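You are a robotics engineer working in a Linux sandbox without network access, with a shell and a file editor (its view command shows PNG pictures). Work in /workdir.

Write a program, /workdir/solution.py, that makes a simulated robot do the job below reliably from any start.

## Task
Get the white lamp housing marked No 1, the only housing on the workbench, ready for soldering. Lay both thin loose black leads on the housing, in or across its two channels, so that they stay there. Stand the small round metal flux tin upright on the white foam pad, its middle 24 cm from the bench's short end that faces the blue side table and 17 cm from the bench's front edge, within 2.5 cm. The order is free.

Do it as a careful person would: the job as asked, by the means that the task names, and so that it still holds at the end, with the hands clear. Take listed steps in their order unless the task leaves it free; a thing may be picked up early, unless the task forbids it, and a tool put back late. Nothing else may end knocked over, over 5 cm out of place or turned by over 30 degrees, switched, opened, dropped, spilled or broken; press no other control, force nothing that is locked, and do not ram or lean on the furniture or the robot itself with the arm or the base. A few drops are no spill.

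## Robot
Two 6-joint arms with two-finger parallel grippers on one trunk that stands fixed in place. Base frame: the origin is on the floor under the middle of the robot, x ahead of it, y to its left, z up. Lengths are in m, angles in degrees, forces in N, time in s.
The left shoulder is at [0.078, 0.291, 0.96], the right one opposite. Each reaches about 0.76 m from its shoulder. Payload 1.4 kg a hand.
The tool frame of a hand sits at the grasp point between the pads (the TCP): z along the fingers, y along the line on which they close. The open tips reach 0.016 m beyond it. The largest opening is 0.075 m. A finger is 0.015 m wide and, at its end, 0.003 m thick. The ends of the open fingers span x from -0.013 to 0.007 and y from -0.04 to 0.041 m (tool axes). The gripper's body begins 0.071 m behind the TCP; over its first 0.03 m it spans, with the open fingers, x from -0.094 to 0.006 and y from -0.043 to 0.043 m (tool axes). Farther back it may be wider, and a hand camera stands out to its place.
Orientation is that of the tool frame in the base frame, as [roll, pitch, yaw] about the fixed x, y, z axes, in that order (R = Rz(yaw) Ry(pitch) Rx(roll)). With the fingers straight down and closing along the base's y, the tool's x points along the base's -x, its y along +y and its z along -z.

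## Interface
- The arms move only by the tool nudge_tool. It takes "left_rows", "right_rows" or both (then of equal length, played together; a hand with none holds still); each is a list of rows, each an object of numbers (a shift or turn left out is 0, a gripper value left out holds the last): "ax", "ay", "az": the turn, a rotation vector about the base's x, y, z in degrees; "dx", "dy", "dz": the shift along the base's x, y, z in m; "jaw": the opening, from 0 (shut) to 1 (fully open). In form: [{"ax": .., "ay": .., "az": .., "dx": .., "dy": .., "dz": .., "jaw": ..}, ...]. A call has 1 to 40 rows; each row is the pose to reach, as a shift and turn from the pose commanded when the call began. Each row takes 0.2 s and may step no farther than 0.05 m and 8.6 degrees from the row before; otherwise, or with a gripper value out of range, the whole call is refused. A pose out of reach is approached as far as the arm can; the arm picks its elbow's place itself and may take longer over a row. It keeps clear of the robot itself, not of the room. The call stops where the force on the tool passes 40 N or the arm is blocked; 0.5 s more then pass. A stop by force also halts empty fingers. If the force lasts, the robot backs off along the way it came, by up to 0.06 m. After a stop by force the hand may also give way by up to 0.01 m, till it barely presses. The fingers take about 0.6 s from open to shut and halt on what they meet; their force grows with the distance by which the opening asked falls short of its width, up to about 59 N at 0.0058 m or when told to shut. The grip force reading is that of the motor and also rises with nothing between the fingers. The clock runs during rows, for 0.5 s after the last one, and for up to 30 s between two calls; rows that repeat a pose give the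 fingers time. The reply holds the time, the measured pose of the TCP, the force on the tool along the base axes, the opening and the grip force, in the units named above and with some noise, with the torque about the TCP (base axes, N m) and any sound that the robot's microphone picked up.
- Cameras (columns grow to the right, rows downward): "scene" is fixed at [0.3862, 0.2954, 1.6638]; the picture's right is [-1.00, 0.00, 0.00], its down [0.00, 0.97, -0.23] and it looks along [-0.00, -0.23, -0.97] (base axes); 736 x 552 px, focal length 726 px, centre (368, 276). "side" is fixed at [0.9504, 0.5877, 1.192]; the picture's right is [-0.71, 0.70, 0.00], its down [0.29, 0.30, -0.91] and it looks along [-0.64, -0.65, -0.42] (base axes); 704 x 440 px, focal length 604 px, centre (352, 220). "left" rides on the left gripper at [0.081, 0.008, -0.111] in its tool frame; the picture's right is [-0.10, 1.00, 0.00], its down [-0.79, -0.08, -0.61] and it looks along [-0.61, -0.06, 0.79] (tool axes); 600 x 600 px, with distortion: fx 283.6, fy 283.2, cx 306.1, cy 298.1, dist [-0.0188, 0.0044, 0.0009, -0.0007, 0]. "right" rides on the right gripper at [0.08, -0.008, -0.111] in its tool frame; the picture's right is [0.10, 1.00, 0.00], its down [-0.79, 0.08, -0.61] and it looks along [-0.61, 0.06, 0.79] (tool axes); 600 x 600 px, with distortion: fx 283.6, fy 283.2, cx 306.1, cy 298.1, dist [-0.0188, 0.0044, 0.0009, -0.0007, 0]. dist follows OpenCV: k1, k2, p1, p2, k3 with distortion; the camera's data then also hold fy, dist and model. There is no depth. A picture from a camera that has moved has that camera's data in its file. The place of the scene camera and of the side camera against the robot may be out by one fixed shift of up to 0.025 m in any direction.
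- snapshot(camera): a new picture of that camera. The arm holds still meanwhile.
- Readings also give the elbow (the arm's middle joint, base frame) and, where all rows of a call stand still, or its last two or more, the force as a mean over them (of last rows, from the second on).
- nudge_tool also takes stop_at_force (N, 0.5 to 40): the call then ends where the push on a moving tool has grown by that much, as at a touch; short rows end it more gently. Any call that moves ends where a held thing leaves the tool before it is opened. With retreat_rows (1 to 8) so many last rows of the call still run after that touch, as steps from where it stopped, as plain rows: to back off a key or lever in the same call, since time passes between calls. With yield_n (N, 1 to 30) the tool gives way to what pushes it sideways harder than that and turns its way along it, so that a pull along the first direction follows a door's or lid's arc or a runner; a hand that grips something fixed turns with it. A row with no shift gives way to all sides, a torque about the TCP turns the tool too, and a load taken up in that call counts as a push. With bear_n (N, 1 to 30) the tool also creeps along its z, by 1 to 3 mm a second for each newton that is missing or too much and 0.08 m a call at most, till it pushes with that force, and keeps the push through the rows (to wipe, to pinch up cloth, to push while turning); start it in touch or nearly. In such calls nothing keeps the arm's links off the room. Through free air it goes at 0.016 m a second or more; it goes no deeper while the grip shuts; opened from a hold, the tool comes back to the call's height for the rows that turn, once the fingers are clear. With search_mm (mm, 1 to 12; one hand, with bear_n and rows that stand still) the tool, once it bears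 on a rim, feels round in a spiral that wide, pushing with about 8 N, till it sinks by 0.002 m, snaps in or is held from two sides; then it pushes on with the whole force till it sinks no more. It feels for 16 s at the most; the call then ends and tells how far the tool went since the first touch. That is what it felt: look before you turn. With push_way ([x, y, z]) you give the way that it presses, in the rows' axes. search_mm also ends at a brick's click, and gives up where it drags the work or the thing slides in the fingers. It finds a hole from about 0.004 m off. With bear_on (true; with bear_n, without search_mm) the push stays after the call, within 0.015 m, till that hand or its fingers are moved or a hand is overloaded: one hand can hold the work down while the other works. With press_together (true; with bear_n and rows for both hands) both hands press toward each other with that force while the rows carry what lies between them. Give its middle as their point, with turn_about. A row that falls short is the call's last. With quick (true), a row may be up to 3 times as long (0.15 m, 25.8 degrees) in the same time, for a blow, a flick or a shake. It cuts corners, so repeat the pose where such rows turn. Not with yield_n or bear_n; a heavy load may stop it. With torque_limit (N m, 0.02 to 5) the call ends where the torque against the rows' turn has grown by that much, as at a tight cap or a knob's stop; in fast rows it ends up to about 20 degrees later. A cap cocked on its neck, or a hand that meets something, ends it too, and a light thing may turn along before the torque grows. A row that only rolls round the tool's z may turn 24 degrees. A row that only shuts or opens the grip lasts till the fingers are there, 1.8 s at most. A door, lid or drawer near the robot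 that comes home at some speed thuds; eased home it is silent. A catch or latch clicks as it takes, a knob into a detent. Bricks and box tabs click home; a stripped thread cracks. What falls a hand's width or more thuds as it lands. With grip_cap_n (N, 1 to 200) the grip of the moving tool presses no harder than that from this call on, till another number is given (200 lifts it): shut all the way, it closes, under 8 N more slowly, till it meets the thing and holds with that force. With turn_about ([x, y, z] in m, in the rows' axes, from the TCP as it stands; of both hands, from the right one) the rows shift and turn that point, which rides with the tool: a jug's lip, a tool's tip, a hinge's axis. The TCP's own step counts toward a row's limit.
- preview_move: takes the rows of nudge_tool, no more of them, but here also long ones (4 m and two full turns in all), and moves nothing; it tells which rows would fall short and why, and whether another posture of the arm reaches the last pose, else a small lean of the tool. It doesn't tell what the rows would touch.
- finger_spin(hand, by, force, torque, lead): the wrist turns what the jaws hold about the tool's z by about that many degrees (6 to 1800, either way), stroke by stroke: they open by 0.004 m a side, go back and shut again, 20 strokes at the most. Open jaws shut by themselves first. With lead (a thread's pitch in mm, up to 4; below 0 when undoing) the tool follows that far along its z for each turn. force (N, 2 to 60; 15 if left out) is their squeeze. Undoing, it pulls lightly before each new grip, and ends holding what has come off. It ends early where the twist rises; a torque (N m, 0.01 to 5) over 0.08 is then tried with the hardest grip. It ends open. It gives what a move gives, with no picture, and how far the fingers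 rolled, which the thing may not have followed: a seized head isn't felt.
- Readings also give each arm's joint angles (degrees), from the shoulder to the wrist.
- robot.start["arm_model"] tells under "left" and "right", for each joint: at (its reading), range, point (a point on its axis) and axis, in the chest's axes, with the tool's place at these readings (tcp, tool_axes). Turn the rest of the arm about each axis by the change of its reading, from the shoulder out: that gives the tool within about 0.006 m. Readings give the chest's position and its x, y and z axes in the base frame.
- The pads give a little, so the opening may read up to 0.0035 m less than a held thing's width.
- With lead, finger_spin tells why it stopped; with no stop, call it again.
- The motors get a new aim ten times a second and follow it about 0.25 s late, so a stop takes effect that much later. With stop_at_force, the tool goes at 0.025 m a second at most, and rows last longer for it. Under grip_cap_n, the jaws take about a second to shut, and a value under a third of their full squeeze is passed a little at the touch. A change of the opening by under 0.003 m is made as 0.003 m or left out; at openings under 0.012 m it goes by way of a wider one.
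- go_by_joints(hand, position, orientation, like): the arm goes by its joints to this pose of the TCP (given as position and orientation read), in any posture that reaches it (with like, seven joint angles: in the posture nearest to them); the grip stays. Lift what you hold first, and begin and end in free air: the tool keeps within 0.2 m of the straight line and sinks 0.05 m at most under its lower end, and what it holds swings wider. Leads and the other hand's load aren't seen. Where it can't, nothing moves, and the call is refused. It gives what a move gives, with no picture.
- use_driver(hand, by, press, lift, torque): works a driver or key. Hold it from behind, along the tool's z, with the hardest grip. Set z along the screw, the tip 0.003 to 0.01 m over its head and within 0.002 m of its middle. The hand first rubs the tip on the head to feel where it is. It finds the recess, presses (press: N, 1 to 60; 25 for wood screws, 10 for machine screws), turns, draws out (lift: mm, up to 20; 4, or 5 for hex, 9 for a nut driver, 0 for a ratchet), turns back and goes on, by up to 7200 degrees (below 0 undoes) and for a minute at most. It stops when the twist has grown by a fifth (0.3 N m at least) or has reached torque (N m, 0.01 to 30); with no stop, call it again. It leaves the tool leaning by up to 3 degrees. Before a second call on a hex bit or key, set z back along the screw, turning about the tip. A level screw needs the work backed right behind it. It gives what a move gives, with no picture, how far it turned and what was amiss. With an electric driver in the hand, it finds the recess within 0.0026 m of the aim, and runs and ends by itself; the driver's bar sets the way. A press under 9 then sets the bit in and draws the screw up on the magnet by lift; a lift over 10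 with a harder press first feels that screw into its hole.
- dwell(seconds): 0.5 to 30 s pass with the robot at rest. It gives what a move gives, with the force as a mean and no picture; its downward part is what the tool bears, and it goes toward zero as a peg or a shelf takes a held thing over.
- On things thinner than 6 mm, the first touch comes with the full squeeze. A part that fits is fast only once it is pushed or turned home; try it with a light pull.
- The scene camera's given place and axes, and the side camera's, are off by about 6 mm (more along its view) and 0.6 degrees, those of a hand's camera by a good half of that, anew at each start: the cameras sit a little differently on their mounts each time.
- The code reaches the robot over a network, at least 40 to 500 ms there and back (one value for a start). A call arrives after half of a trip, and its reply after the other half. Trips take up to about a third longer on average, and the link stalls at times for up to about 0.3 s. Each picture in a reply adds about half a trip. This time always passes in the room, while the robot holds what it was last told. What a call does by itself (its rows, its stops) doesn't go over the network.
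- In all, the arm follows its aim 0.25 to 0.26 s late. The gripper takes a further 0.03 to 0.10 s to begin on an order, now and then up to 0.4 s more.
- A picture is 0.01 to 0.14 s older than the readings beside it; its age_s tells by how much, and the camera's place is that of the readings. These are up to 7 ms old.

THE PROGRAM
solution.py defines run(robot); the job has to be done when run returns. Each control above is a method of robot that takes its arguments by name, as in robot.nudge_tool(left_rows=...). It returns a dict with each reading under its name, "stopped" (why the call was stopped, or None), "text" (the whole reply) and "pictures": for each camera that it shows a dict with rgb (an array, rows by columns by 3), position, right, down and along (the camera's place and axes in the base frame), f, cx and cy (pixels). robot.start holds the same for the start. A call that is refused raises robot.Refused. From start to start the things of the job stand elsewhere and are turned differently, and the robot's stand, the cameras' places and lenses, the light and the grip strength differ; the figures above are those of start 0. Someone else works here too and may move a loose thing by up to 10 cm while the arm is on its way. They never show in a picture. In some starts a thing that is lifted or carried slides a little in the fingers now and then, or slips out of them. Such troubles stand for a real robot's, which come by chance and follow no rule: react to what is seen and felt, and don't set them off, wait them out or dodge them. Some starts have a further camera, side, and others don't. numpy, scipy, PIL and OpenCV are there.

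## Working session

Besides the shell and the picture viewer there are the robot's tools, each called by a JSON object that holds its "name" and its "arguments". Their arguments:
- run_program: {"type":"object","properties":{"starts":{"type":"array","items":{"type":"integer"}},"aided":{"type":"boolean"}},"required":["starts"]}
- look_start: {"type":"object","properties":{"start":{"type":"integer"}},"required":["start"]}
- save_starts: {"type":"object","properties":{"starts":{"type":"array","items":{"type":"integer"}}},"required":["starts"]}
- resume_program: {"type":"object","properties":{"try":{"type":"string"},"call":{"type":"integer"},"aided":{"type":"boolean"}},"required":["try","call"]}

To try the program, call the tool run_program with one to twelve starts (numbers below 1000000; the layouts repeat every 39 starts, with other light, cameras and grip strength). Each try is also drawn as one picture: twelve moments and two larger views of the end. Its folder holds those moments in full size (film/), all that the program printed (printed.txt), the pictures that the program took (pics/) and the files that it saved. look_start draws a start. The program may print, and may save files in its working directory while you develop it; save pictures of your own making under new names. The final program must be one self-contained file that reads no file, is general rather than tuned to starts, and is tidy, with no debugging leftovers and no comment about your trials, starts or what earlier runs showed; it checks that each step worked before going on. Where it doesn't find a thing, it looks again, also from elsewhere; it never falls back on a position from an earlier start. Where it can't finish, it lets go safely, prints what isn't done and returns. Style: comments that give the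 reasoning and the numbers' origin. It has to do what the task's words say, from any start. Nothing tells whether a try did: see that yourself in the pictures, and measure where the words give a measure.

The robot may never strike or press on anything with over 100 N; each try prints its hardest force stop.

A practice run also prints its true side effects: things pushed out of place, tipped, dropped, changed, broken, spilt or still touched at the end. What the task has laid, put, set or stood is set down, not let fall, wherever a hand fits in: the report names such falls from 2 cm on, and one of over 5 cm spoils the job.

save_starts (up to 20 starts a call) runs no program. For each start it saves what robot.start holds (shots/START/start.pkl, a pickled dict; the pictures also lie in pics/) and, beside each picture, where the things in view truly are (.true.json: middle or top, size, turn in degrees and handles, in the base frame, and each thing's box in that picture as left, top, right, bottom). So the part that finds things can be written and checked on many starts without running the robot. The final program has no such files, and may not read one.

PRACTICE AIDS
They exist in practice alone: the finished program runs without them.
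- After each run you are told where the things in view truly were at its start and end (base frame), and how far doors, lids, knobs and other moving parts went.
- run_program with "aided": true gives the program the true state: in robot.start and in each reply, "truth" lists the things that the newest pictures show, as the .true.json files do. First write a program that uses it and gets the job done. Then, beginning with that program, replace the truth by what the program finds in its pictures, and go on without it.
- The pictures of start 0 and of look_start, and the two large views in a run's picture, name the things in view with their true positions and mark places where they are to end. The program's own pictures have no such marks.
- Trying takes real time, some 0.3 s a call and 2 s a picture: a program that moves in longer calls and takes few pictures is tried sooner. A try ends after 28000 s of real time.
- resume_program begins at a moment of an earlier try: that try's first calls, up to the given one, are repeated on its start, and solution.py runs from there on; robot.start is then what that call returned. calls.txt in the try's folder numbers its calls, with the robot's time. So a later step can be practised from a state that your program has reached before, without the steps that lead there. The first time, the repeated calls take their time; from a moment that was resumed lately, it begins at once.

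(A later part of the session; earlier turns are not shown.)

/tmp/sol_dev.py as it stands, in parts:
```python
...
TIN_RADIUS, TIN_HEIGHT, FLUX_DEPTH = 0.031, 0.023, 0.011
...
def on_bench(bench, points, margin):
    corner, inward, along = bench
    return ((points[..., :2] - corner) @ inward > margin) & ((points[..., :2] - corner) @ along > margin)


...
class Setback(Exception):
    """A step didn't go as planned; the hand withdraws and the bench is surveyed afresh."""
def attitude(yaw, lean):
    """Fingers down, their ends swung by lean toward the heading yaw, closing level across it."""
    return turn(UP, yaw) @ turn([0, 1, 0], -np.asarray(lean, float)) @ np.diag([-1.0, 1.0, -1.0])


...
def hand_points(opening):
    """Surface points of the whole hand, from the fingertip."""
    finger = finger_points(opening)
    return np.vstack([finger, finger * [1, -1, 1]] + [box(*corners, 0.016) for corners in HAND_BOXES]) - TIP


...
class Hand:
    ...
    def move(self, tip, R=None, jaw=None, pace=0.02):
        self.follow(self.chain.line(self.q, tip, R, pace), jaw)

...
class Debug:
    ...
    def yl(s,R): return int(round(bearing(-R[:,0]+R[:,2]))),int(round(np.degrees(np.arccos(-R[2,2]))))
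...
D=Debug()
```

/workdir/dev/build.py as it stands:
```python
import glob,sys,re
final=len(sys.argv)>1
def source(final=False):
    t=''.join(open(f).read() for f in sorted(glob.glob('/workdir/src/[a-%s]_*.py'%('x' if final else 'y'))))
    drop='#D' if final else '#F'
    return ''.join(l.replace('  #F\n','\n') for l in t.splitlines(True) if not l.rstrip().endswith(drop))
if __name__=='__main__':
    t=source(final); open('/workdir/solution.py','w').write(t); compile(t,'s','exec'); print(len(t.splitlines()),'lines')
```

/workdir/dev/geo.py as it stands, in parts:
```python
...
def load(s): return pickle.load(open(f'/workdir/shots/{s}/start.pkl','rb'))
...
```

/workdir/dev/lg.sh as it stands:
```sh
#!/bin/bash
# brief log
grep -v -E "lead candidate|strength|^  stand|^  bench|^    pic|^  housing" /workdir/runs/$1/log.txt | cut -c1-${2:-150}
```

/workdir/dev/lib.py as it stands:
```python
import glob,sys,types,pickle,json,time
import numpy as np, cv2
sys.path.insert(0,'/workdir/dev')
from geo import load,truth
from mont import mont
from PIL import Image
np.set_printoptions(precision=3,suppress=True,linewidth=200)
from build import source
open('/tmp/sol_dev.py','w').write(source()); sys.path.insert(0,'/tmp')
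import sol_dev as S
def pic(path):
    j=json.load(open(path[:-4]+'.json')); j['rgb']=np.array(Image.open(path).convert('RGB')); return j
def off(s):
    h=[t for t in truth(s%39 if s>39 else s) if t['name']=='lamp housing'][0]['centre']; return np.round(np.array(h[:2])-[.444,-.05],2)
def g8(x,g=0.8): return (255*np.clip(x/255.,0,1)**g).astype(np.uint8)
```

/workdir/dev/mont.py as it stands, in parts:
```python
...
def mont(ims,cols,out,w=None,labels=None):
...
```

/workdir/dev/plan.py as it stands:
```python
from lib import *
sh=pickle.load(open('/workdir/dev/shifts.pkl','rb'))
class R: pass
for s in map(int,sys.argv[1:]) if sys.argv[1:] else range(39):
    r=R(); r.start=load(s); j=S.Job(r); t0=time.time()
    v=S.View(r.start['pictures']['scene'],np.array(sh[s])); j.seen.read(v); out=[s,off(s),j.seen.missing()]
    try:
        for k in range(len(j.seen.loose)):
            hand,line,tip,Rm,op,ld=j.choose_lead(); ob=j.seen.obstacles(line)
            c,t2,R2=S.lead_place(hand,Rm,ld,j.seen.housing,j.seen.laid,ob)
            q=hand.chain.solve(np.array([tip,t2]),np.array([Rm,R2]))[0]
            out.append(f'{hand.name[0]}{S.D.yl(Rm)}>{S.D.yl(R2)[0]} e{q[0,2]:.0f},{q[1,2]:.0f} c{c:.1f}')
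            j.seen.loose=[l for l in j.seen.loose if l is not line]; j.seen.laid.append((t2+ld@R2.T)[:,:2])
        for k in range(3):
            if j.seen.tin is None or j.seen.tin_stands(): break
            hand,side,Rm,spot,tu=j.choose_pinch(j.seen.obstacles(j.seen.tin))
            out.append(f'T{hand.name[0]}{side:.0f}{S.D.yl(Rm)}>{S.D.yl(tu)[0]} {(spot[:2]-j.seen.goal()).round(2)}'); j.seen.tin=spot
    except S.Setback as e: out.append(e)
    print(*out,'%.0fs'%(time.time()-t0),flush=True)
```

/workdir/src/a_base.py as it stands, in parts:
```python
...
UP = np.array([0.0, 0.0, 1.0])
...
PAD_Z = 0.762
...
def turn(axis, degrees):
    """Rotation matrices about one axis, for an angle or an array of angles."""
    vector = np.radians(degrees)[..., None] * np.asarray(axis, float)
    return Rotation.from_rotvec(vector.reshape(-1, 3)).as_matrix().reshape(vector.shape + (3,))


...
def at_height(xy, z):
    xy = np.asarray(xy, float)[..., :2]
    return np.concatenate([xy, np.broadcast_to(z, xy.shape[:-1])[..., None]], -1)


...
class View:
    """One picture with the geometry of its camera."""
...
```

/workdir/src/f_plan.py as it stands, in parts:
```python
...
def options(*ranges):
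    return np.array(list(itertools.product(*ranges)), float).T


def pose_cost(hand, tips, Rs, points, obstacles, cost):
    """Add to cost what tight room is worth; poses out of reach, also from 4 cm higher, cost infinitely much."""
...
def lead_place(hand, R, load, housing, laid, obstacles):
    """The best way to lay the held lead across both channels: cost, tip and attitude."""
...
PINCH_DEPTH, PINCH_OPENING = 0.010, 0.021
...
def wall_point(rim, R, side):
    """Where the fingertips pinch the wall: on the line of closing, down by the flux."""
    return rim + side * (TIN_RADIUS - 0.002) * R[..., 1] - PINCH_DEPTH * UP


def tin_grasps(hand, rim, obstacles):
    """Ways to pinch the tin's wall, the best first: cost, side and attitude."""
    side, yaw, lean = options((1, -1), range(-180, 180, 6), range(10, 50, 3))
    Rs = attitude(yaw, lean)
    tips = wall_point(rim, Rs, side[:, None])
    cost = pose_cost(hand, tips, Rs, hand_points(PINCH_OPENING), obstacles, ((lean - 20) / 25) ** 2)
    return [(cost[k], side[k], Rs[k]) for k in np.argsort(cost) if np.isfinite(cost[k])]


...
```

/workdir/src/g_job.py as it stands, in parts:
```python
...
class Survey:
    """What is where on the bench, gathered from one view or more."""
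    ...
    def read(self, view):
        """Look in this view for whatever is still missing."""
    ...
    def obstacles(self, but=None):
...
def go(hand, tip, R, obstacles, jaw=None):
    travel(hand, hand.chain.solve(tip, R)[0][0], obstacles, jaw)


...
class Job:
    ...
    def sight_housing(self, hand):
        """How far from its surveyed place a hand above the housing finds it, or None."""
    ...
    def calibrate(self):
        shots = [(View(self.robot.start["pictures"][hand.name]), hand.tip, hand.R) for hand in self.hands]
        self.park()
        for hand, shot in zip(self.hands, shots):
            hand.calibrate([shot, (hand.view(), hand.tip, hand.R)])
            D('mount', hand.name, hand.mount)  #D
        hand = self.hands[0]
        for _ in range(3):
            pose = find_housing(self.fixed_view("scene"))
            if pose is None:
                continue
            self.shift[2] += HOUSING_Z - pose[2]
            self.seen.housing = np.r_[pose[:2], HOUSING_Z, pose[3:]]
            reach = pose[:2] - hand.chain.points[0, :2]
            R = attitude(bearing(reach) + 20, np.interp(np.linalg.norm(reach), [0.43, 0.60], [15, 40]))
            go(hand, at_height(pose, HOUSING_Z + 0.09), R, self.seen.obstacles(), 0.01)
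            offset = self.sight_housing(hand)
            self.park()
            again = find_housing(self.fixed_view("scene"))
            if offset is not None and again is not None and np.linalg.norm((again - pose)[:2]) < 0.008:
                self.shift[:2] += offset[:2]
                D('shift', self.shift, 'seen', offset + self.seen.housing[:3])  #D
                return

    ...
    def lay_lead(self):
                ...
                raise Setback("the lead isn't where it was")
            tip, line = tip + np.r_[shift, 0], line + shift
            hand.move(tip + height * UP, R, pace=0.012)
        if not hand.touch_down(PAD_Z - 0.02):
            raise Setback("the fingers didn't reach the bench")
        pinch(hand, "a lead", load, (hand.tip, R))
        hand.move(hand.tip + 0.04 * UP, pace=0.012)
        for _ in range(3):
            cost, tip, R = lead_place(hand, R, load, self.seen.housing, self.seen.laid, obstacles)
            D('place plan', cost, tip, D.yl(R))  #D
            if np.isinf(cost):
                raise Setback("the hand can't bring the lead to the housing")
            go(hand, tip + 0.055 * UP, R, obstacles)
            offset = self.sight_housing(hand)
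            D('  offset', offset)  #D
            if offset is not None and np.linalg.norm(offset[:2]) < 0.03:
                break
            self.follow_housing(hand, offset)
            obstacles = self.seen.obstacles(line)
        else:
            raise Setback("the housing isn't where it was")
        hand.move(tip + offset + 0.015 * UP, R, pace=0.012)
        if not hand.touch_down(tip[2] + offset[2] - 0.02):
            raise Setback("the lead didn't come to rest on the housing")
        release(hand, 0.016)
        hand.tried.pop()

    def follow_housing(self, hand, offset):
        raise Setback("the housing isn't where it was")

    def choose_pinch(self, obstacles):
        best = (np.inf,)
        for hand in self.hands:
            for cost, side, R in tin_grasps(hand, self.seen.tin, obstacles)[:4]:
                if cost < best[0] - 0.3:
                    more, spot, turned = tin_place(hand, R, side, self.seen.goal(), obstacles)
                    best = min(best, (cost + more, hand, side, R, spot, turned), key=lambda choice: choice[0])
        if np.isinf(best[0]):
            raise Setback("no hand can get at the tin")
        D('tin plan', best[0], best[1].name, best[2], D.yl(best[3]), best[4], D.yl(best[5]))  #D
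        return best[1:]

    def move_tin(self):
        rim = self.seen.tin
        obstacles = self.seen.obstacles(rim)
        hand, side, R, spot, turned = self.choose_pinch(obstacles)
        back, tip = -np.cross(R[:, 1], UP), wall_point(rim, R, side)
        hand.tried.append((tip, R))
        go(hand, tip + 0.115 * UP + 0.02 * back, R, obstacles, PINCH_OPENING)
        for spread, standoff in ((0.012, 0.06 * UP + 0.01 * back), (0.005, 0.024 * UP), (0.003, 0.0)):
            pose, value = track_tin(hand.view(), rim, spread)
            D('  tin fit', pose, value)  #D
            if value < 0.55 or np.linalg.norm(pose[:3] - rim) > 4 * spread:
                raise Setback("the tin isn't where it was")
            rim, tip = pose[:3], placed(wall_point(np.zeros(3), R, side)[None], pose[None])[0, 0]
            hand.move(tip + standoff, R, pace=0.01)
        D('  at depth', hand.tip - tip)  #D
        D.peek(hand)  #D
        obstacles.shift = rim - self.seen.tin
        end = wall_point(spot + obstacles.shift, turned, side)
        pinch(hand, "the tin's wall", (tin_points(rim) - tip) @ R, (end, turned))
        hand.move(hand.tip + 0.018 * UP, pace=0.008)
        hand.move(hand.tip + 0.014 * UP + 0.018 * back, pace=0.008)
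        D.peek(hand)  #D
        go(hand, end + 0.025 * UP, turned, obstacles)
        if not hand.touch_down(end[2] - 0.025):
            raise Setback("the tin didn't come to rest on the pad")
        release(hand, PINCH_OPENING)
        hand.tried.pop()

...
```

```bash
cd /workdir; python3 - <<'E'
p='src/f_plan.py'; t=open(p).read()
a=t.index('def tin_grasps')
t=t[:a]+'''def tin_plan(hand, rim, spots, obstacles):
    """The best way to pinch the tin and stand it on the first of the spots that allows it.

    Gives the cost, the side of the wall, the attitude, the spot and the attitude there.
    """
    side, yaw, lean = options((1, -1), range(-180, 180, 6), range(10, 50, 3))
    Rs, points = attitude(yaw, lean), hand_points(PINCH_OPENING)
    cost = pose_cost(hand, wall_point(rim, Rs, side[:, None]), Rs, points, obstacles, ((lean - 20) / 25) ** 2)
    grasp, swing = options(np.argsort(cost)[:min(60, np.isfinite(cost).sum())], range(-90, 91, 15))
    grasp = np.int32(grasp)
    turned = turn(UP, swing) @ Rs[grasp]
    for spot in spots:
        total = pose_cost(hand, wall_point(spot, turned, side[grasp, None]), turned, points, obstacles,
                          cost[grasp] + (swing / 90) ** 2)
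        best = total.argmin()
        if total[best] < cost.min() + 2:
            return total[best], side[grasp[best]], Rs[grasp[best]], spot, turned[best]
    return (np.inf,)
'''
t=t.replace('''    grasp, swing = options(np.argsort(cost)[:min(60, np.isfinite(cost).sum())], range(-90, 91, 15))
''','''    if np.isinf(cost.min()):
        return (np.inf,)
    grasp, swing = options(np.argsort(cost)[:min(60, np.isfinite(cost).sum())], range(-90, 91, 15))
''')
open(p,'w').write(t)
p='src/g_job.py'; t=open(p).read()
a=t.index('    def choose_pinch'); b=t.index('    def move_tin')
t=t[:a]+'''    def choose_pinch(self, obstacles):
        """Straight to the goal if a hand can; otherwise to a free spot on the way, for the other hand."""
        rim, goal = self.seen.tin, at_height(self.seen.goal(), PAD_Z + TIN_HEIGHT)
        steps = np.arange(-0.15, 0.151, 0.03)
        spots = goal + options(steps, steps, [0.0]).T
        room = obstacles.tree.query(at_height(spots, PAD_Z + 0.01))[0] - TIN_RADIUS
        miss = np.linalg.norm(spots - goal, axis=1)
        usable = (room > 0.025) & on_bench(self.seen.bench, spots, 0.08) & (miss < np.linalg.norm(rim - goal) - 0.04)
        for choices in ([goal], spots[usable][np.argsort(miss[usable])]):
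            best = min(((*tin_plan(hand, rim, choices, obstacles), hand) for hand in self.hands), key=lambda plan: plan[0])
            if np.isfinite(best[0]):
                D('tin plan', best[0], best[5].name, best[1], D.yl(best[2]), best[3], D.yl(best[4]))  #D
                return best[1:]
        raise Setback("no hand can get at the tin")

'''+t[b:]
t=t.replace('hand, side, R, spot, turned = self.choose_pinch','side, R, spot, turned, hand = self.choose_pinch')
open(p,'w').write(t)
p='dev/plan.py'; t=open(p).read()
t=t.replace('hand,side,Rm,spot,tu=','side,Rm,spot,tu,hand=').replace("    r=R()","    if s not in sh: continue\n    r=R()")
open(p,'w').write(t)
E
cd dev; (python3 plan.py 0 2 5 7 9 14 15 16 > /tmp/p1 2>&1 &  sleep 2; python3 plan.py 17 18 19 10 24 33 31 1 > /tmp/p2 2>&1; wait); cat /tmp/p1 /tmp/p2; python3 - <<'E'
from lib import *
S.D.f=sys.stdout
sh=pickle.load(open('shifts.pkl','rb')); st=load(21); sv=S.Survey(); v=S.View(st['pictures']['scene'],np.array(sh[21])); sv.read(v)
ch,r=S.D.ridge
mont([Image.fromarray(g8(ch.rgb)),Image.fromarray(np.uint8(255*r))],2,'/workdir/view/a.png',w=600)
E
```

```text
0 [0. 0.] [] l(21, 24)>-1 e58,54 c0.0 l(-6, 17)>0 e67,60 c0.0 Tr1(42, 49)>27 [ 0.   -0.03] Tl1(48, 19)>48 [0. 0.] 8s
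2 [ 0.05 -0.05] [] l(2, 31)>-12 e94,54 c0.6 l(11, 38)>-11 e58,53 c0.3 Tr1(48, 49)>33 [ 0.   -0.03] Tl-1(-42, 28)>-42 [0. 0.] 6s
5 [-0.05  0.05] [] l(-2, 17)>-4 e91,78 c0.0 l(7, 17)>1 e109,87 c0.0 Tl-1(-42, 31)>-42 [0. 0.] 6s
7 [-0.05  0.05] [] l(12, 17)>-4 e74,78 c0.0 l(4, 24)>-4 e71,99 c0.0 Tl-1(-72, 31)>-72 [0. 0.] 6s
9 [0.05 0.05] [] l(5, 17)>0 e48,54 c0.3 l(14, 24)>10 e47,50 c0.1 Tr1(48, 49)>48 [-0.09 -0.03] Tl-1(-48, 19)>-48 [0.   0.03] Tl-1(-42, 22)>-42 [0. 0.] 8s
14 [0.05 0.  ] [] l(8, 24)>-3 e54,51 c0.4 l(-17, 31)>-10 e99,52 c0.3 Tr1(42, 49)>42 [-0.06  0.  ] Tl1(0, 22)>15 [0. 0.] 7s
15 [0.05 0.05] [] l(95, 17)>-5 e61,54 c0.3 l(16, 38)>5 e47,80 c0.0 Tr1(48, 49)>33 [-0.06 -0.06] Tl-1(-30, 22)>-30 [0. 0.] 10s
16 [0.05 0.  ] [] l(-30, 24)>-4 e68,52 c0.3 l(16, 31)>1 e88,49 c0.2 Tr1(48, 49)>48 [-0.06  0.  ] Tl-1(-42, 22)>-42 [0. 0.] 11s
17 [0. 0.] [] l(-57, 17)>-1 e67,59 c0.3 l(-63, 38)>-2 e52,79 c0.0 Tr1(48, 49)>48 [0. 0.] 6s
18 [0. 0.] [] l(-57, 17)>1 e75,56 c0.3 l(-7, 24)>-2 e69,55 c0.0 Tr1(48, 49)>33 [ 0.   -0.03] Tl-1(-6, 19)>-6 [0. 0.] 7s
19 [-0.05  0.05] ["the iron's stand"] l(4, 17)>2 e80,75 c0.0 l(-49, 17)>-6 e107,89 c0.0 Tl-1(-84, 31)>-84 [0. 0.] 5s
10 [ 0.05 -0.05] [] l(-63, 31)>-5 e49,55 c0.6 l(-114, 24)>-10 e45,49 c3.8 Tr1(42, 49)>27 [ 0.   -0.03] Tl-1(-24, 31)>-24 [0. 0.] 8s
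24 [0.05 0.05] [] l(-4, 17)>-4 e66,53 c0.3 l(-38, 38)>1 e45,80 c0.0 Tr1(48, 49)>48 [-0.09 -0.03] Tl1(30, 19)>30 [0. 0.] 7s
33 [0.05 0.  ] [] l(13, 24)>-5 e65,52 c0.3 l(43, 31)>1 e77,49 c0.2 Tr1(48, 49)>48 [-0.06  0.  ] Tl1(18, 22)>18 [0. 0.] 7s
31 [0.   0.05] [] l(-16, 17)>-4 e72,62 c0.0 l(78, 17)>0 e92,75 c0.0 Tr1(48, 49)>48 [-0.06  0.  ] Tl-1(-114, 19)>-114 [0. 0.] 11s
1 [0. 0.] [] l(15, 17)>-3 e58,58 c0.3 l(-9, 24)>-7 e45,64 c0.0 Tr1(36, 49)>36 [ 0.   -0.03] Tl-1(-108, 19)>-108 [0. 0.] 9s
  bench [0.713 0.9854 1.] 0.2418 -0.75 0.7773
  housing [0.444 -0.0501 0.8108 91.0607 0. 0.] 0.1852 0.5324
  stand [0.5975 -0.0742 30.9241] 1.637
  tin candidate [0.5821 -0.111] 0.4511 0.9707
  lead candidate 0.128 [0.472 -0.042]
  lead candidate 0.9989 [0.606 0.084]
    strength 0.9553 length 0.1282
  lead candidate 0.7393 [0.536 0.156]
```

View /workdir/view/a.png

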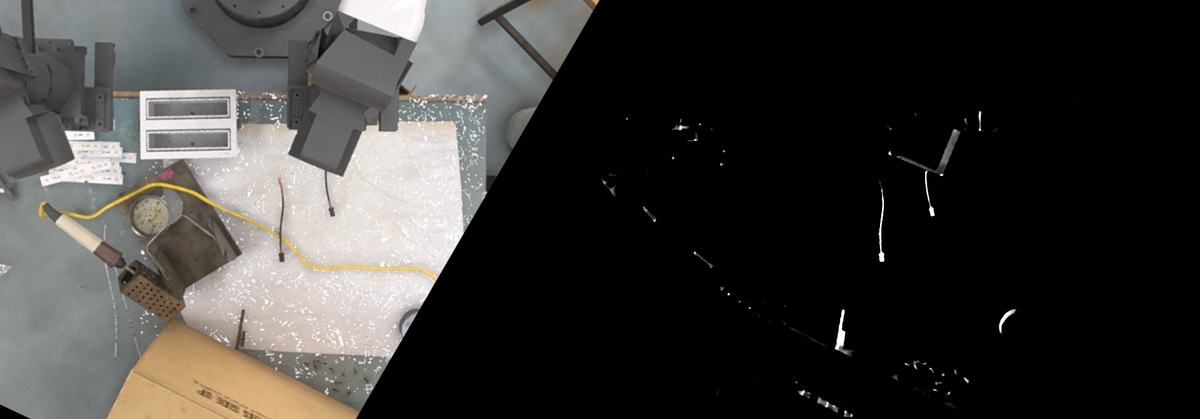

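```bash
cd /workdir; python3 - <<'E'
p='src/f_plan.py'; t=open(p).read()
t=t.replace('cost.min() + 2:','cost.min() + 4:'); open(p,'w').write(t)
p='src/g_job.py'; t=open(p).read()
a=t.index('        for _ in range(3):\n            cost, tip, R = lead_place'); b=t.index('        hand.move(tip + offset + 0.015')
t=t[:a]+'''        cost, tip, R = lead_place(hand, R, load, self.seen.housing, self.seen.laid, obstacles)
        D('place plan', cost, tip, D.yl(R))  #D
        go(hand, tip + 0.055 * UP, R, obstacles)
        offset = self.sight_housing(hand)
        D('  offset', offset)  #D
        if offset is None or np.linalg.norm(offset) > 0.04:
            raise Setback("the housing isn't where it was")
'''+t[b:]
a=t.index('    def follow_housing'); b=t.index('    def choose_pinch')
t=t[:a]+t[b:]
open(p,'w').write(t)
E
python3 dev/build.py
cat > dev/brief.py <<'E'
import sys,glob,re,os
import numpy as np
for d in sorted(glob.glob(f'/workdir/runs/{sys.argv[1]}_*')):
    L=open(d+'/log.txt').read().splitlines()
    miss=np.array([[float(x) for x in re.findall(r'-?\d+',l.replace('.',' '))] for l in L if l.startswith('       miss')])
    out=[os.path.basename(d)[4:],f'miss rms {np.sqrt((miss[:,:3]**2).mean(0)).round(1)} max {np.abs(miss[:,:3]).max():.0f} elbow {miss[:,3].min():.0f}']
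    out+=['T'+' '.join(l.split()[3:7]) for l in L if l.startswith('tin plan')]
    out+=['\n    trk',' '.join('%.0f/%.0f(%.2f)'%(1000*float(l.split()[1]),1000*float(l.split()[2]),float(l.split()[-1])) for l in L if l.startswith('  track'))]
    out+=['tin',' '.join(l.split()[-1][1:4] for l in L if l.startswith('  tin fit')),'grip',' '.join('%.1f'%(1000*float(l.split()[-1])) for l in L if l.startswith('  gripped'))]
    out+=['\n    '+l[:110] for l in L if l.startswith(('SETBACK','survey missing'))]
    print(*out)
E
```

```text
1130 lines
```

{"name": "run_program", "arguments": {"starts": [17,28,7,21,49,54,58,77]}}

```text
start 17: the program ran to its end; ended at 347 s after 204 calls; force stops 0; side effects: soldering iron was pushed out of place; iron cord was pushed out of place; picture: runs/012_start17/film.png
truly, at the start (base frame, m): connector lead middle [0.527, 0.128, 0.767], turned 148.0 degrees; lamp housing middle [0.444, -0.05, 0.786], turned -88.0 degrees; connector lead middle [0.638, 0.155, 0.769], turned 105.0 degrees; flux tin middle [0.582, -0.109, 0.783], turned -70.0 degrees; white foam pad top [0.56, 0.21, 0.762], turned -90.0 degrees; led strip middle [0.443, -0.23, 0.761], turned -90.0 degrees; led strip middle [0.478, -0.222, 0.762], turned -91.0 degrees; led strip middle [0.487, -0.217, 0.766], turned -90.0 degrees; led strip middle [0.452, -0.26, 0.763], turned 94.0 degrees; led strip middle [0.492, -0.196, 0.761], turned 87.0 degrees; led strip middle [0.461, -0.261, 0.764], turned -88.0 degrees; led strip middle [0.478, -0.248, 0.766], turned -90.0 degrees; led strip middle [0.503, -0.222, 0.763], turned 89.0 degrees; led strip middle [0.516, -0.219, 0.761], turned -90.0 degrees; led strip middle [0.518, -0.231, 0.765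], turned 106.0 degrees; led strip middle [0.526, -0.216, 0.763], turned -92.0 degrees
truly, at the end (base frame, m): connector lead middle [0.432, -0.006, 0.815], turned -152.0 degrees; lamp housing middle [0.425, -0.059, 0.786], turned -101.0 degrees; connector lead middle [0.421, -0.062, 0.81], turned 1.0 degrees; flux tin middle [0.56, 0.168, 0.773], turned -110.0 degrees; white foam pad top [0.56, 0.21, 0.762], turned -90.0 degrees; board offcut middle [0.449, -0.451, 0.761], turned 173.0 degrees; board offcut middle [0.472, -0.469, 0.761], turned -96.0 degrees; board offcut middle [0.481, -0.487, 0.761], turned -124.0 degrees; board offcut middle [0.473, -0.373, 0.761], turned -176.0 degrees; wire stripper handle middle [0.497, -0.389, 0.765], turned to -0.0 degrees (shut 38.0, open 0.0); insulation scrap middle [0.459, -0.338, 0.761], turned -107.0 degrees; led strip panel middle [0.536, -0.586, 0.761], turned -95.0 degrees; tip thermometer middle [0.505, -0.745, 0.775], turned -90.0 degrees; led strip middle [0.452, -0.26, 0.763], turned 94.0 degrees; led strip middle [0.461, -0.261, 0.763], turned -86.0 degrees
truly, parts that move: wire stripper handle turns from 38 (shut) to 0 (open) degrees: -0 at the start, -0 to -0 on the way, -0 at the end; housing carton front flap turns from 0 (shut) to 130 (open) degrees: -0 at the start, -0 to -0 on the way, -0 at the end; soldering iron switch turns from -11 (shut) to 11 (open) degrees: 11 at the start, 11 to 11 on the way, 11 at the end
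Setback: the fingers didn't close on a lead
Setback: the fingers didn't close on a lead
Setback: the fingers didn't close on a lead
Setback: the lead isn't where it was
Setback: the fingers didn't close on a lead
Setback: the housing isn't where it was
Setback: the lead isn't where it was
Done: both leads lie on the housing and the tin stands at its place.

start 28: the program ran to its end; ended at 397 s after 211 calls; force stops 0; side effects: pigtail on the floor; lamp housing was pushed out of place; picture: runs/012_start28/film.png
truly, at the start (base frame, m): connector lead middle [0.504, 0.106, 0.767], turned 156.0 degrees; lamp housing middle [0.444, -0.05, 0.786], turned -88.0 degrees; connector lead middle [0.635, 0.182, 0.766], turned -130.0 degrees; flux tin middle [0.582, -0.109, 0.783], turned -70.0 degrees; white foam pad top [0.56, 0.21, 0.762], turned -90.0 degrees; led strip middle [0.443, -0.23, 0.761], turned -90.0 degrees; led strip middle [0.492, -0.196, 0.761], turned 87.0 degrees; led strip middle [0.478, -0.222, 0.762], turned -91.0 degrees; led strip middle [0.487, -0.217, 0.766], turned -90.0 degrees; led strip middle [0.452, -0.26, 0.763], turned 94.0 degrees; led strip middle [0.478, -0.248, 0.766], turned -90.0 degrees; led strip middle [0.461, -0.261, 0.764], turned -88.0 degrees; led strip middle [0.503, -0.222, 0.763], turned 89.0 degrees; led strip middle [0.516, -0.219, 0.761], turned -90.0 degrees; led strip middle [0.526, -0.216, 0.763], turned -92.0 degrees; led strip middle [0.518, -0.231, 0.765], turned 106.0 degrees
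truly, at the end (base frame, m): lamp housing middle [0.037, -0.614, 0.024], turned -47.0 degrees; connector lead middle [0.645, 0.197, 0.767], turned -161.0 degrees; flux tin middle [0.567, 0.159, 0.775], turned -26.0 degrees; white foam pad top [0.56, 0.21, 0.762], turned -90.0 degrees; board offcut middle [0.449, -0.451, 0.761], turned 173.0 degrees; board offcut middle [0.472, -0.469, 0.761], turned -96.0 degrees; board offcut middle [0.481, -0.487, 0.761], turned -124.0 degrees; board offcut middle [0.473, -0.373, 0.761], turned -176.0 degrees; wire stripper handle middle [0.497, -0.389, 0.765], turned to -0.0 degrees (shut 38.0, open 0.0); insulation scrap middle [0.459, -0.338, 0.761], turned -107.0 degrees; led strip panel middle [0.536, -0.586, 0.761], turned -95.0 degrees; insulation scrap middle [0.478, -0.346, 0.761], turned -70.0 degrees; tip thermometer middle [0.505, -0.745, 0.775], turned -90.0 degrees; led strip middle [0.452, -0.26, 0.763], turned 94.0 degrees; led strip middle [0.461, -0.261, 0.764], turned -88.0 degrees; wire stripper middle [0.562, -0.388, 0.764], turned -88.0 degrees
truly, parts that move: wire stripper handle turns from 38 (shut) to 0 (open) degrees: -0 at the start, -0 to -0 on the way, -0 at the end
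Setback: the housing isn't where it was
Setback: the fingers didn't close on the tin's wall
Setback: the fingers didn't close on the tin's wall
Setback: the fingers didn't close on the tin's wall
Not done: the housing wasn't found; a lead wasn't found; 0 of the 2 leads are seen on the housing

start 7: the program ran to its end; ended at 140 s after 77 calls; force stops 0; side effects: none; picture: runs/012_start7/film.png
truly, at the start (base frame, m): connector lead middle [0.512, 0.132, 0.767], turned 40.0 degrees; lamp housing middle [0.394, 0.0, 0.786], turned -88.0 degrees; connector lead middle [0.581, 0.244, 0.766], turned -155.0 degrees; flux tin middle [0.532, -0.059, 0.783], turned -70.0 degrees; white foam pad top [0.51, 0.26, 0.762], turned -90.0 degrees; led strip middle [0.393, -0.18, 0.761], turned -90.0 degrees; led strip middle [0.442, -0.146, 0.761], turned 87.0 degrees; led strip middle [0.428, -0.172, 0.762], turned -91.0 degrees; led strip middle [0.437, -0.167, 0.766], turned -90.0 degrees; led strip middle [0.402, -0.21, 0.763], turned 94.0 degrees; led strip middle [0.411, -0.211, 0.764], turned -88.0 degrees; led strip middle [0.428, -0.198, 0.766], turned -90.0 degrees; led strip middle [0.453, -0.172, 0.763], turned 89.0 degrees; led strip middle [0.466, -0.169, 0.761], turned -90.0 degrees; led strip middle [0.468, -0.181, 0.765], turned 106.0 degrees; led strip middle [0.476, -0.166, 0.763], turned -92.0 degrees
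truly, at the end (base frame, m): connector lead middle [0.386, -0.017, 0.809], turned 28.0 degrees; lamp housing middle [0.394, 0.0, 0.786], turned -88.0 degrees; connector lead middle [0.376, 0.024, 0.81], turned -179.0 degrees; flux tin middle [0.507, 0.21, 0.773], turned -78.0 degrees; white foam pad top [0.51, 0.26, 0.762], turned -90.0 degrees; board offcut middle [0.399, -0.401, 0.761], turned 173.0 degrees; board offcut middle [0.431, -0.437, 0.761], turned -124.0 degrees; board offcut middle [0.422, -0.419, 0.761], turned -96.0 degrees; insulation scrap middle [0.401, -0.373, 0.761], turned -144.0 degrees; led strip panel middle [0.486, -0.536, 0.761], turned -95.0 degrees; tip thermometer middle [0.455, -0.695, 0.775], turned -90.0 degrees; insulation scrap middle [0.442, -0.388, 0.761], turned -122.0 degrees; insulation scrap middle [0.395, -0.33, 0.761], turned -178.0 degrees; board offcut middle [0.423, -0.323, 0.761], turned -176.0 degrees; insulation scrap middle [0.416, -0.317, 0.761], turned -170.0 degrees; wire stripper handle middle [0.447, -0.339, 0.765], turned to -0.0 degrees (shut 38.0, open 0.0)
truly, parts that move: wire stripper handle turns from 38 (shut) to 0 (open) degrees: -0 at the start, -0 to -0 on the way, -0 at the end; housing carton front flap turns from 0 (shut) to 130 (open) degrees: -0 at the start, -0 to -0 on the way, -0 at the end
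Done: both leads lie on the housing and the tin stands at its place.

start 21: the program ran to its end; ended at 167 s after 101 calls; force stops 0; side effects: none; picture: runs/012_start21/film.png
truly, at the start (base frame, m): connector lead middle [0.586, 0.087, 0.767], turned -155.0 degrees; lamp housing middle [0.444, -0.05, 0.786], turned -88.0 degrees; connector lead middle [0.509, 0.164, 0.764], turned -180.0 degrees; flux tin middle [0.582, -0.109, 0.783], turned -70.0 degrees; white foam pad top [0.56, 0.21, 0.762], turned -90.0 degrees; led strip middle [0.443, -0.23, 0.761], turned -90.0 degrees; led strip middle [0.478, -0.222, 0.762], turned -91.0 degrees; led strip middle [0.487, -0.217, 0.766], turned -90.0 degrees; led strip middle [0.452, -0.26, 0.763], turned 94.0 degrees; led strip middle [0.492, -0.196, 0.761], turned 87.0 degrees; led strip middle [0.461, -0.261, 0.764], turned -88.0 degrees; led strip middle [0.478, -0.248, 0.766], turned -90.0 degrees; led strip middle [0.503, -0.222, 0.763], turned 89.0 degrees; led strip middle [0.516, -0.219, 0.761], turned -90.0 degrees; led strip middle [0.518, -0.231, 0.765], turned 106.0 degrees; led strip middle [0.526, -0.216, 0.763], turned -92.0 degrees
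truly, at the end (base frame, m): connector lead middle [0.435, -0.071, 0.811], turned -152.0 degrees; lamp housing middle [0.444, -0.05, 0.786], turned -88.0 degrees; connector lead middle [0.433, -0.027, 0.81], turned 179.0 degrees; flux tin middle [0.565, 0.161, 0.773], turned -81.0 degrees; white foam pad top [0.56, 0.21, 0.762], turned -90.0 degrees; board offcut middle [0.449, -0.451, 0.761], turned 173.0 degrees; board offcut middle [0.472, -0.469, 0.761], turned -96.0 degrees; board offcut middle [0.481, -0.487, 0.761], turned -124.0 degrees; board offcut middle [0.473, -0.373, 0.761], turned -176.0 degrees; wire stripper handle middle [0.497, -0.389, 0.765], turned to -0.0 degrees (shut 38.0, open 0.0); insulation scrap middle [0.459, -0.338, 0.761], turned -107.0 degrees; led strip panel middle [0.536, -0.586, 0.761], turned -95.0 degrees; insulation scrap middle [0.478, -0.346, 0.761], turned -70.0 degrees; tip thermometer middle [0.505, -0.745, 0.775], turned -90.0 degrees; led strip middle [0.452, -0.26, 0.763], turned 94.0 degrees; led strip middle [0.461, -0.261, 0.764], turned -88.0 degrees
truly, parts that move: wire stripper handle turns from 38 (shut) to 0 (open) degrees: -0 at the start, -0 to -0 on the way, -0 at the end; housing carton front flap turns from 0 (shut) to 130 (open) degrees: -0 at the start, -0 to -0 on the way, -0 at the end
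Done: both leads lie on the housing and the tin stands at its place.

start 49: the program ran to its end; ended at 157 s after 77 calls; force stops 0; side effects: none; picture: runs/012_start49/film.png
truly, at the start (base frame, m): connector lead middle [0.525, 0.118, 0.767], turned 91.0 degrees; lamp housing middle [0.494, -0.1, 0.786], turned -88.0 degrees; connector lead middle [0.604, 0.199, 0.764], turned -80.0 degrees; flux tin middle [0.632, -0.159, 0.783], turned -70.0 degrees; white foam pad top [0.61, 0.16, 0.762], turned -90.0 degrees; led strip middle [0.493, -0.28, 0.761], turned -90.0 degrees; led strip middle [0.528, -0.272, 0.762], turned -91.0 degrees; led strip middle [0.502, -0.31, 0.763], turned 94.0 degrees; led strip middle [0.537, -0.267, 0.766], turned -90.0 degrees; led strip middle [0.542, -0.246, 0.761], turned 87.0 degrees; led strip middle [0.511, -0.311, 0.764], turned -88.0 degrees; led strip middle [0.528, -0.298, 0.766], turned -90.0 degrees; led strip middle [0.552, -0.272, 0.763], turned 89.0 degrees; led strip middle [0.566, -0.269, 0.761], turned -90.0 degrees; led strip middle [0.568, -0.281, 0.765], turned 106.0 degrees; led strip middle [0.576, -0.266, 0.763], turned -92.0 degrees
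truly, at the end (base frame, m): connector lead middle [0.482, -0.074, 0.812], turned -161.0 degrees; lamp housing middle [0.494, -0.1, 0.786], turned -88.0 degrees; connector lead middle [0.495, -0.13, 0.81], turned -11.0 degrees; flux tin middle [0.605, 0.112, 0.773], turned -88.0 degrees; white foam pad top [0.61, 0.16, 0.762], turned -90.0 degrees; board offcut middle [0.499, -0.501, 0.761], turned 173.0 degrees; board offcut middle [0.522, -0.519, 0.761], turned -96.0 degrees; board offcut middle [0.531, -0.537, 0.761], turned -124.0 degrees; insulation scrap middle [0.516, -0.417, 0.761], turned -170.0 degrees; board offcut middle [0.523, -0.423, 0.761], turned -176.0 degrees; insulation scrap middle [0.509, -0.388, 0.761], turned -107.0 degrees; insulation scrap middle [0.524, -0.403, 0.761], turned -92.0 degrees; wire stripper handle middle [0.547, -0.439, 0.765], turned to -0.0 degrees (shut 38.0, open 0.0); led strip middle [0.502, -0.31, 0.763], turned 94.0 degrees; led strip panel middle [0.586, -0.636, 0.761], turned -95.0 degrees
truly, parts that move: wire stripper handle turns from 38 (shut) to 0 (open) degrees: -0 at the start, -0 to -0 on the way, -0 at the end; housing carton front flap turns from 0 (shut) to 130 (open) degrees: -0 at the start, -0 to -0 on the way, -0 at the end
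Done: both leads lie on the housing and the tin stands at its place.

start 54: the program ran to its end; ended at 174 s after 101 calls; force stops 0; side effects: none; picture: runs/012_start54/film.png
truly, at the start (base frame, m): connector lead middle [0.53, 0.199, 0.767], turned -57.0 degrees; lamp housing middle [0.494, 0.0, 0.786], turned -88.0 degrees; connector lead middle [0.695, 0.221, 0.764], turned 44.0 degrees; flux tin middle [0.632, -0.059, 0.783], turned -70.0 degrees; white foam pad top [0.61, 0.26, 0.762], turned -90.0 degrees; led strip middle [0.493, -0.18, 0.761], turned -90.0 degrees; led strip middle [0.502, -0.21, 0.763], turned 94.0 degrees; led strip middle [0.528, -0.172, 0.762], turned -91.0 degrees; led strip middle [0.511, -0.211, 0.764], turned -88.0 degrees; led strip middle [0.537, -0.167, 0.766], turned -90.0 degrees; led strip middle [0.542, -0.146, 0.761], turned 87.0 degrees; led strip middle [0.528, -0.198, 0.766], turned -90.0 degrees; led strip middle [0.553, -0.172, 0.763], turned 89.0 degrees; led strip middle [0.566, -0.169, 0.761], turned -90.0 degrees; led strip middle [0.568, -0.181, 0.765], turned 106.0 degrees; led strip middle [0.576, -0.166, 0.763], turned -92.0 degrees
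truly, at the end (base frame, m): connector lead middle [0.481, 0.012, 0.812], turned -159.0 degrees; lamp housing middle [0.493, -0.001, 0.786], turned -88.0 degrees; connector lead middle [0.5, -0.025, 0.81], turned 6.0 degrees; flux tin middle [0.61, 0.207, 0.773], turned -89.0 degrees; white foam pad top [0.61, 0.26, 0.762], turned -90.0 degrees; board offcut middle [0.499, -0.401, 0.761], turned 173.0 degrees; board offcut middle [0.522, -0.419, 0.761], turned -96.0 degrees; board offcut middle [0.531, -0.437, 0.761], turned -124.0 degrees; tip thermometer middle [0.555, -0.695, 0.775], turned -90.0 degrees; led strip panel middle [0.586, -0.536, 0.761], turned -95.0 degrees; board offcut middle [0.523, -0.323, 0.761], turned -176.0 degrees
truly, parts that move: housing carton front flap turns from 0 (shut) to 130 (open) degrees: -0 at the start, -0 to -0 on the way, -0 at the end
Done: both leads lie on the housing and the tin stands at its place.

start 58: the program ran to its end; ended at 158 s after 78 calls; force stops 0; side effects: none; picture: runs/012_start58/film.png
truly, at the start (base frame, m): connector lead middle [0.447, 0.258, 0.767], turned -18.0 degrees; lamp housing middle [0.394, 0.0, 0.786], turned -88.0 degrees; connector lead middle [0.505, 0.165, 0.764], turned -175.0 degrees; flux tin middle [0.532, -0.059, 0.783], turned -70.0 degrees; white foam pad top [0.51, 0.26, 0.762], turned -90.0 degrees; led strip middle [0.393, -0.18, 0.761], turned -90.0 degrees; led strip middle [0.442, -0.146, 0.761], turned 87.0 degrees; led strip middle [0.428, -0.172, 0.762], turned -91.0 degrees; led strip middle [0.437, -0.167, 0.766], turned -90.0 degrees; led strip middle [0.402, -0.21, 0.763], turned 94.0 degrees; led strip middle [0.411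, -0.211, 0.764], turned -88.0 degrees; led strip middle [0.428, -0.198, 0.766], turned -90.0 degrees; led strip middle [0.453, -0.172, 0.763], turned 89.0 degrees; led strip middle [0.466, -0.169, 0.761], turned -90.0 degrees; led strip middle [0.476, -0.166, 0.763], turned -92.0 degrees; led strip middle [0.468, -0.181, 0.765], turned 106.0 degrees
truly, at the end (base frame, m): connector lead middle [0.391, -0.02, 0.81], turned 28.0 degrees; lamp housing middle [0.394, -0.003, 0.786], turned -88.0 degrees; connector lead middle [0.387, 0.021, 0.81], turned -174.0 degrees; flux tin middle [0.505, 0.217, 0.773], turned -85.0 degrees; white foam pad top [0.51, 0.26, 0.762], turned -90.0 degrees; board offcut middle [0.399, -0.401, 0.761], turned 173.0 degrees; board offcut middle [0.431, -0.437, 0.761], turned -124.0 degrees; board offcut middle [0.422, -0.419, 0.761], turned -96.0 degrees; tip thermometer middle [0.455, -0.695, 0.775], turned -90.0 degrees; led strip panel middle [0.486, -0.536, 0.761], turned -95.0 degrees; insulation scrap middle [0.442, -0.388, 0.761], turned -122.0 degrees; insulation scrap middle [0.395, -0.33, 0.761], turned -178.0 degrees; insulation scrap middle [0.416, -0.317, 0.761], turned -170.0 degrees; board offcut middle [0.423, -0.323, 0.761], turned -176.0 degrees; wire stripper handle middle [0.447, -0.339, 0.765], turned to -0.0 degrees (shut 38.0, open 0.0); insulation scrap middle [0.432, -0.312, 0.761], turned -83.0 degrees
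truly, parts that move: wire stripper handle turns from 38 (shut) to 0 (open) degrees: -0 at the start, -0 to -0 on the way, -0 at the end; housing carton front flap turns from 0 (shut) to 130 (open) degrees: -0 at the start, -0 to -0 on the way, -0 at the end
Done: both leads lie on the housing and the tin stands at its place.

start 77: the program ran to its end; ended at 203 s after 100 calls; force stops 0; side effects: none; picture: runs/012_start77/film.png
truly, at the start (base frame, m): connector lead middle [0.539, 0.041, 0.767], turned -1.0 degrees; lamp housing middle [0.494, -0.1, 0.786], turned -88.0 degrees; connector lead middle [0.626, 0.142, 0.764], turned -125.0 degrees; flux tin middle [0.632, -0.159, 0.783], turned -70.0 degrees; white foam pad top [0.61, 0.16, 0.762], turned -90.0 degrees; led strip middle [0.493, -0.28, 0.761], turned -90.0 degrees; led strip middle [0.502, -0.31, 0.763], turned 94.0 degrees; led strip middle [0.528, -0.272, 0.762], turned -91.0 degrees; led strip middle [0.537, -0.267, 0.766], turned -90.0 degrees; led strip middle [0.511, -0.311, 0.764], turned -88.0 degrees; led strip middle [0.542, -0.246, 0.761], turned 87.0 degrees; led strip middle [0.528, -0.298, 0.766], turned -90.0 degrees; led strip middle [0.552, -0.272, 0.763], turned 89.0 degrees; led strip middle [0.566, -0.269, 0.761], turned -90.0 degrees; led strip middle [0.568, -0.281, 0.765], turned 106.0 degrees; led strip middle [0.576, -0.266, 0.763], turned -92.0 degrees
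truly, at the end (base frame, m): connector lead middle [0.493, -0.081, 0.81], turned 22.0 degrees; lamp housing middle [0.494, -0.1, 0.786], turned -88.0 degrees; connector lead middle [0.49, -0.114, 0.81], turned -175.0 degrees; flux tin middle [0.617, 0.117, 0.773], turned -99.0 degrees; white foam pad top [0.61, 0.16, 0.762], turned -90.0 degrees; board offcut middle [0.499, -0.501, 0.761], turned 173.0 degrees; board offcut middle [0.522, -0.519, 0.761], turned -96.0 degrees; board offcut middle [0.531, -0.537, 0.761], turned -124.0 degrees; board offcut middle [0.523, -0.423, 0.761], turned -176.0 degrees; wire stripper handle middle [0.547, -0.439, 0.765], turned to -0.0 degrees (shut 38.0, open 0.0); led strip middle [0.502, -0.31, 0.763], turned 94.0 degrees
truly, parts that move: wire stripper handle turns from 38 (shut) to 0 (open) degrees: -0 at the start, -0 to -0 on the way, -0 at the end; soldering iron switch turns from -11 (shut) to 11 (open) degrees: 11 at the start, 11 to 11 on the way, 11 at the end; housing carton front flap turns from 0 (shut) to 130 (open) degrees: -0 at the start, -0 to -0 on the way, -0 at the end
Done: both leads lie on the housing and the tin stands at its place.
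```

```bash
cd /workdir; python3 dev/brief.py 012; dev/lg.sh 012_start28 | grep -v "^       miss" | awk '/lead plan/{n++} n>=2' | head -24
```

```text
start17 miss rms [15.   4.6 21.5] max 93 elbow 28 Tleft -1 (-54, 43) Tleft 1 (36, 19) 
    trk -5/-12(1.00) 0/-2(1.00) -10/-24(1.00) 0/1(1.00) -15/-21(1.00) 0/2(1.00) 5/-23(0.99) 0/-0(0.98) -15/-19(1.00) 0/-12(0.56) 0/-23(0.91) 0/-1(0.86) 10/-27(0.94) 0/-6(0.89) 30/-12(0.99) 0/7(0.66) -5/-12(0.92) 0/-1(0.96) tin .57 .60 .62 .64 .67 .67 grip 2.6 0.0 0.0 0.0 0.0 3.5 2.6 3.3 4.2 
    SETBACK the fingers didn't close on a lead 
    SETBACK the fingers didn't close on a lead 
    SETBACK the fingers didn't close on a lead 
    SETBACK the lead isn't where it was 
    SETBACK the fingers didn't close on a lead 
    SETBACK the housing isn't where it was 
    SETBACK the lead isn't where it was 
    survey missing (a lead) 
    survey missing (a lead) 
    survey missing (a lead) 
    survey missing (a lead)
start21 miss rms [2.1 1.7 3.4] max 12 elbow 29 Tright 1 (42, 49) Tleft -1 (-18, 19) 
    trk 5/5(1.00) 0/2(1.00) 5/4(1.00) 0/2(1.00) tin .70 .73 .70 .63 .64 .64 grip 2.8 2.8 4.2 4.6
start28 miss rms [9.8 4.5 7.5] max 51 elbow 29 Tright 1 (48, 46) Tright -1 (-18, 46) Tleft -1 (-120, 19) Tleft 1 (72, 19) Tleft -1 (-24, 19) 
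    trk -5/-12(1.00) 0/-0(1.00) 25/-13(1.00) 0/4(1.00) tin .70 .65 .65 .68 .71 .69 .70 .59 .68 .65 .67 .67 .65 .65 .62 grip 2.7 2.3 0.0 4.2 0.0 0.0 4.2 
    SETBACK the housing isn't where it was 
    survey missing (the housing, a lead) 
    survey missing (the housing, a lead) 
    survey missing (the housing, a lead) 
    survey missing (the housing, a lead) 
    survey missing (the housing, a lead) 
    survey missing (the housing, a lead) 
    survey missing (the housing, a lead) 
    SETBACK the fingers didn't close on the tin's wall 
    survey missing (the housing, a lead) 
    survey missing (the housing, a lead) 
    survey missing (the housing, a lead) 
    survey missing (the housing, a lead) 
    survey missing (the housing, a lead) 
    survey missing (the housing, a lead) 
    survey missing (the housing, a lead) 
    survey missing (the housing, a lead) 
    survey missing (the housing, a lead) 
    survey missing (the housing, a lead) 
    survey missing (the housing, a lead) 
    survey missing (the housing, a lead) 
    survey missing (the housing, a lead) 
    survey missing (the housing, a lead) 
    SETBACK the fingers didn't close on the tin's wall 
    survey missing (the housing, a lead) 
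    survey missing (the housing, a lead) 
    survey missing (the housing, a lead) 
    survey missing (the housing, a lead) 
    survey missing (the housing, a lead) 
    survey missing (the housing, a lead) 
    survey missing (the housing, a lead) 
    SETBACK the fingers didn't close on the tin's wall 
    survey missing (the housing, a lead) 
    survey missing (the housing, a lead) 
    survey missing (the housing, a lead) 
    survey missing (the housing, a lead) 
    survey missing (the housing, a lead) 
    survey missing (the housing, a lead) 
    survey missing (the housing, a lead) 
    survey missing (the housing, a lead) 
    survey missing (the housing, a lead) 
    survey missing (the housing, a lead) 
    survey missing (the housing, a lead) 
    survey missing (the housing, a lead) 
    survey missing (the housing, a lead) 
    survey missing (the housing, a lead)
start49 miss rms [1.5 1.  2.8] max 7 elbow 32 Tright 1 (54, 49) 
    trk 10/4(1.00) 0/-2(0.90) 10/-3(1.00) 0/-4(0.99) tin .69 .75 .79 grip 2.5 2.3 4.0
start54 miss rms [1.3 1.3 2.2] max 6 elbow 33 Tright 1 (42, 49) Tleft -1 (-48, 19) 
    trk -5/-1(1.00) 0/-1(1.00) 0/0(0.96) 0/1(1.00) tin .70 .73 .70 .63 .64 .63 grip 2.6 2.2 4.0 2.9
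start58 miss rms [1.5 1.1 1.9] max 6 elbow 39 Tright 1 (48, 49) 
    trk -5/-11(1.00) 0/-2(1.00) 5/3(1.00) 0/2(1.00) tin .70 .77 .82 grip 2.7 2.7 1.6
start7 miss rms [1.9 1.7 3.6] max 14 elbow 30 Tright 1 (48, 49) 
    trk 10/0(1.00) 0/2(1.00) 10/0(1.00) 0/2(1.00) tin .68 .75 .77 grip 2.8 2.8 4.3
start77 miss rms [1.4 1.4 2.7] max 6 elbow 37 Tright 1 (42, 49) Tleft 1 (0, 28) 
    trk 0/-4(1.00) 0/-0(1.00) 0/1(1.00) 0/0(1.00) tin .71 .74 .76 .62 .67 .66 grip 2.6 2.6 3.4 3.6
lead plan 3.244 left [0.6128 0.1332 0.762] (23, 31) 0.0305
 travel left to [0.6128 0.1332 0.827] heights [1. 0.98 0.96 0.93 0.9 0.87 0.85]
      #33 t65 l [0.6101 0.1322 0.826] aim [0.004 -0.001 0.007] F [9. -4. -1.] op 0.0307 
  track 0.025 -0.01333 -4 seen 1 cover 1
      #35 t67 l [0.6146 0.1478 0.7703] aim [-0.012 0.009 -0.028] F [-11. 2. 5.] op 0.0307 
  track 0 0.004 -6 seen 0.6752 cover 1
      #37 t68 l [0.6184 0.1473 0.7708] aim [0.008 0.005 -0.015] F [-14. 3. 5.] op 0.0307 
      #38 t68 l [0.6153 0.1481 0.7691] aim [-0. 0.002 -0.004] F [11. -5. 5.] op 0.0307 
      #39 t69 l [0.6158 0.147 0.7696] aim [-0.002 0. -0.02] F [-12. 4. 8.] op 0.0304 
      #40 t70 l [0.6189 0.1457 0.7712] aim [-0.002 0.001 -0.023] F [-14. 5. 10.] op 0.0304 
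      #41 t71 l [0.6246 0.1393 0.7697] aim [-0.008 0.007 -0.022] F [-3. -1. 8.] op 0.0023 
  gripped 0.0023
      #42 t73 l [0.6021 0.1516 0.7699] aim [-0.015 0.005 0.005] F [-5. 2. 1.] op 0.0023 
place plan 5.35e-32 [0.3991 -0.0914 0.811] (-8, 31)
 travel left to [0.3991 -0.0914 0.866] heights [0.8 0.8 0.81 0.83 0.84 0.85 0.87]
      #43 t78 l [0.3894 -0.0866 0.8496] aim [0.009 -0.006 0.022] F [3. -5. 0.] op 0.0023 
  offset None
SETBACK the housing isn't where it was
 travel left to [0.6189 0.1457 0.7962] heights [0.85 0.84 0.84 0.83 0.82 0.81 0.8]
      #45 t83 l [0.6178 0.1495 0.7881] aim [-0.002 -0.001 -0.003] F [2. -1. 1.] op 0.0023 
      #46 t84 l [0.6128 0.1499 0.7758] aim [0.001 -0.001 -0.003] F [-14. 4. 1.] op 0.0023 
      #47 t85 l [0.6145 0.1511 0.7732] aim [0. 0.001 -0.006] F [-12. 3. 1.] op 0.0023 
      #48 t86 l [0.6149 0.1512 0.7721] aim [-0. 0.001 -0.01] F [1. -0. 3.] op 0.0023 
      #49 t86 l [0.615 0.1507 0.7712] aim [-0.001 0.002 -0.014] F [3. -2. 4.] op 0.0021 
```

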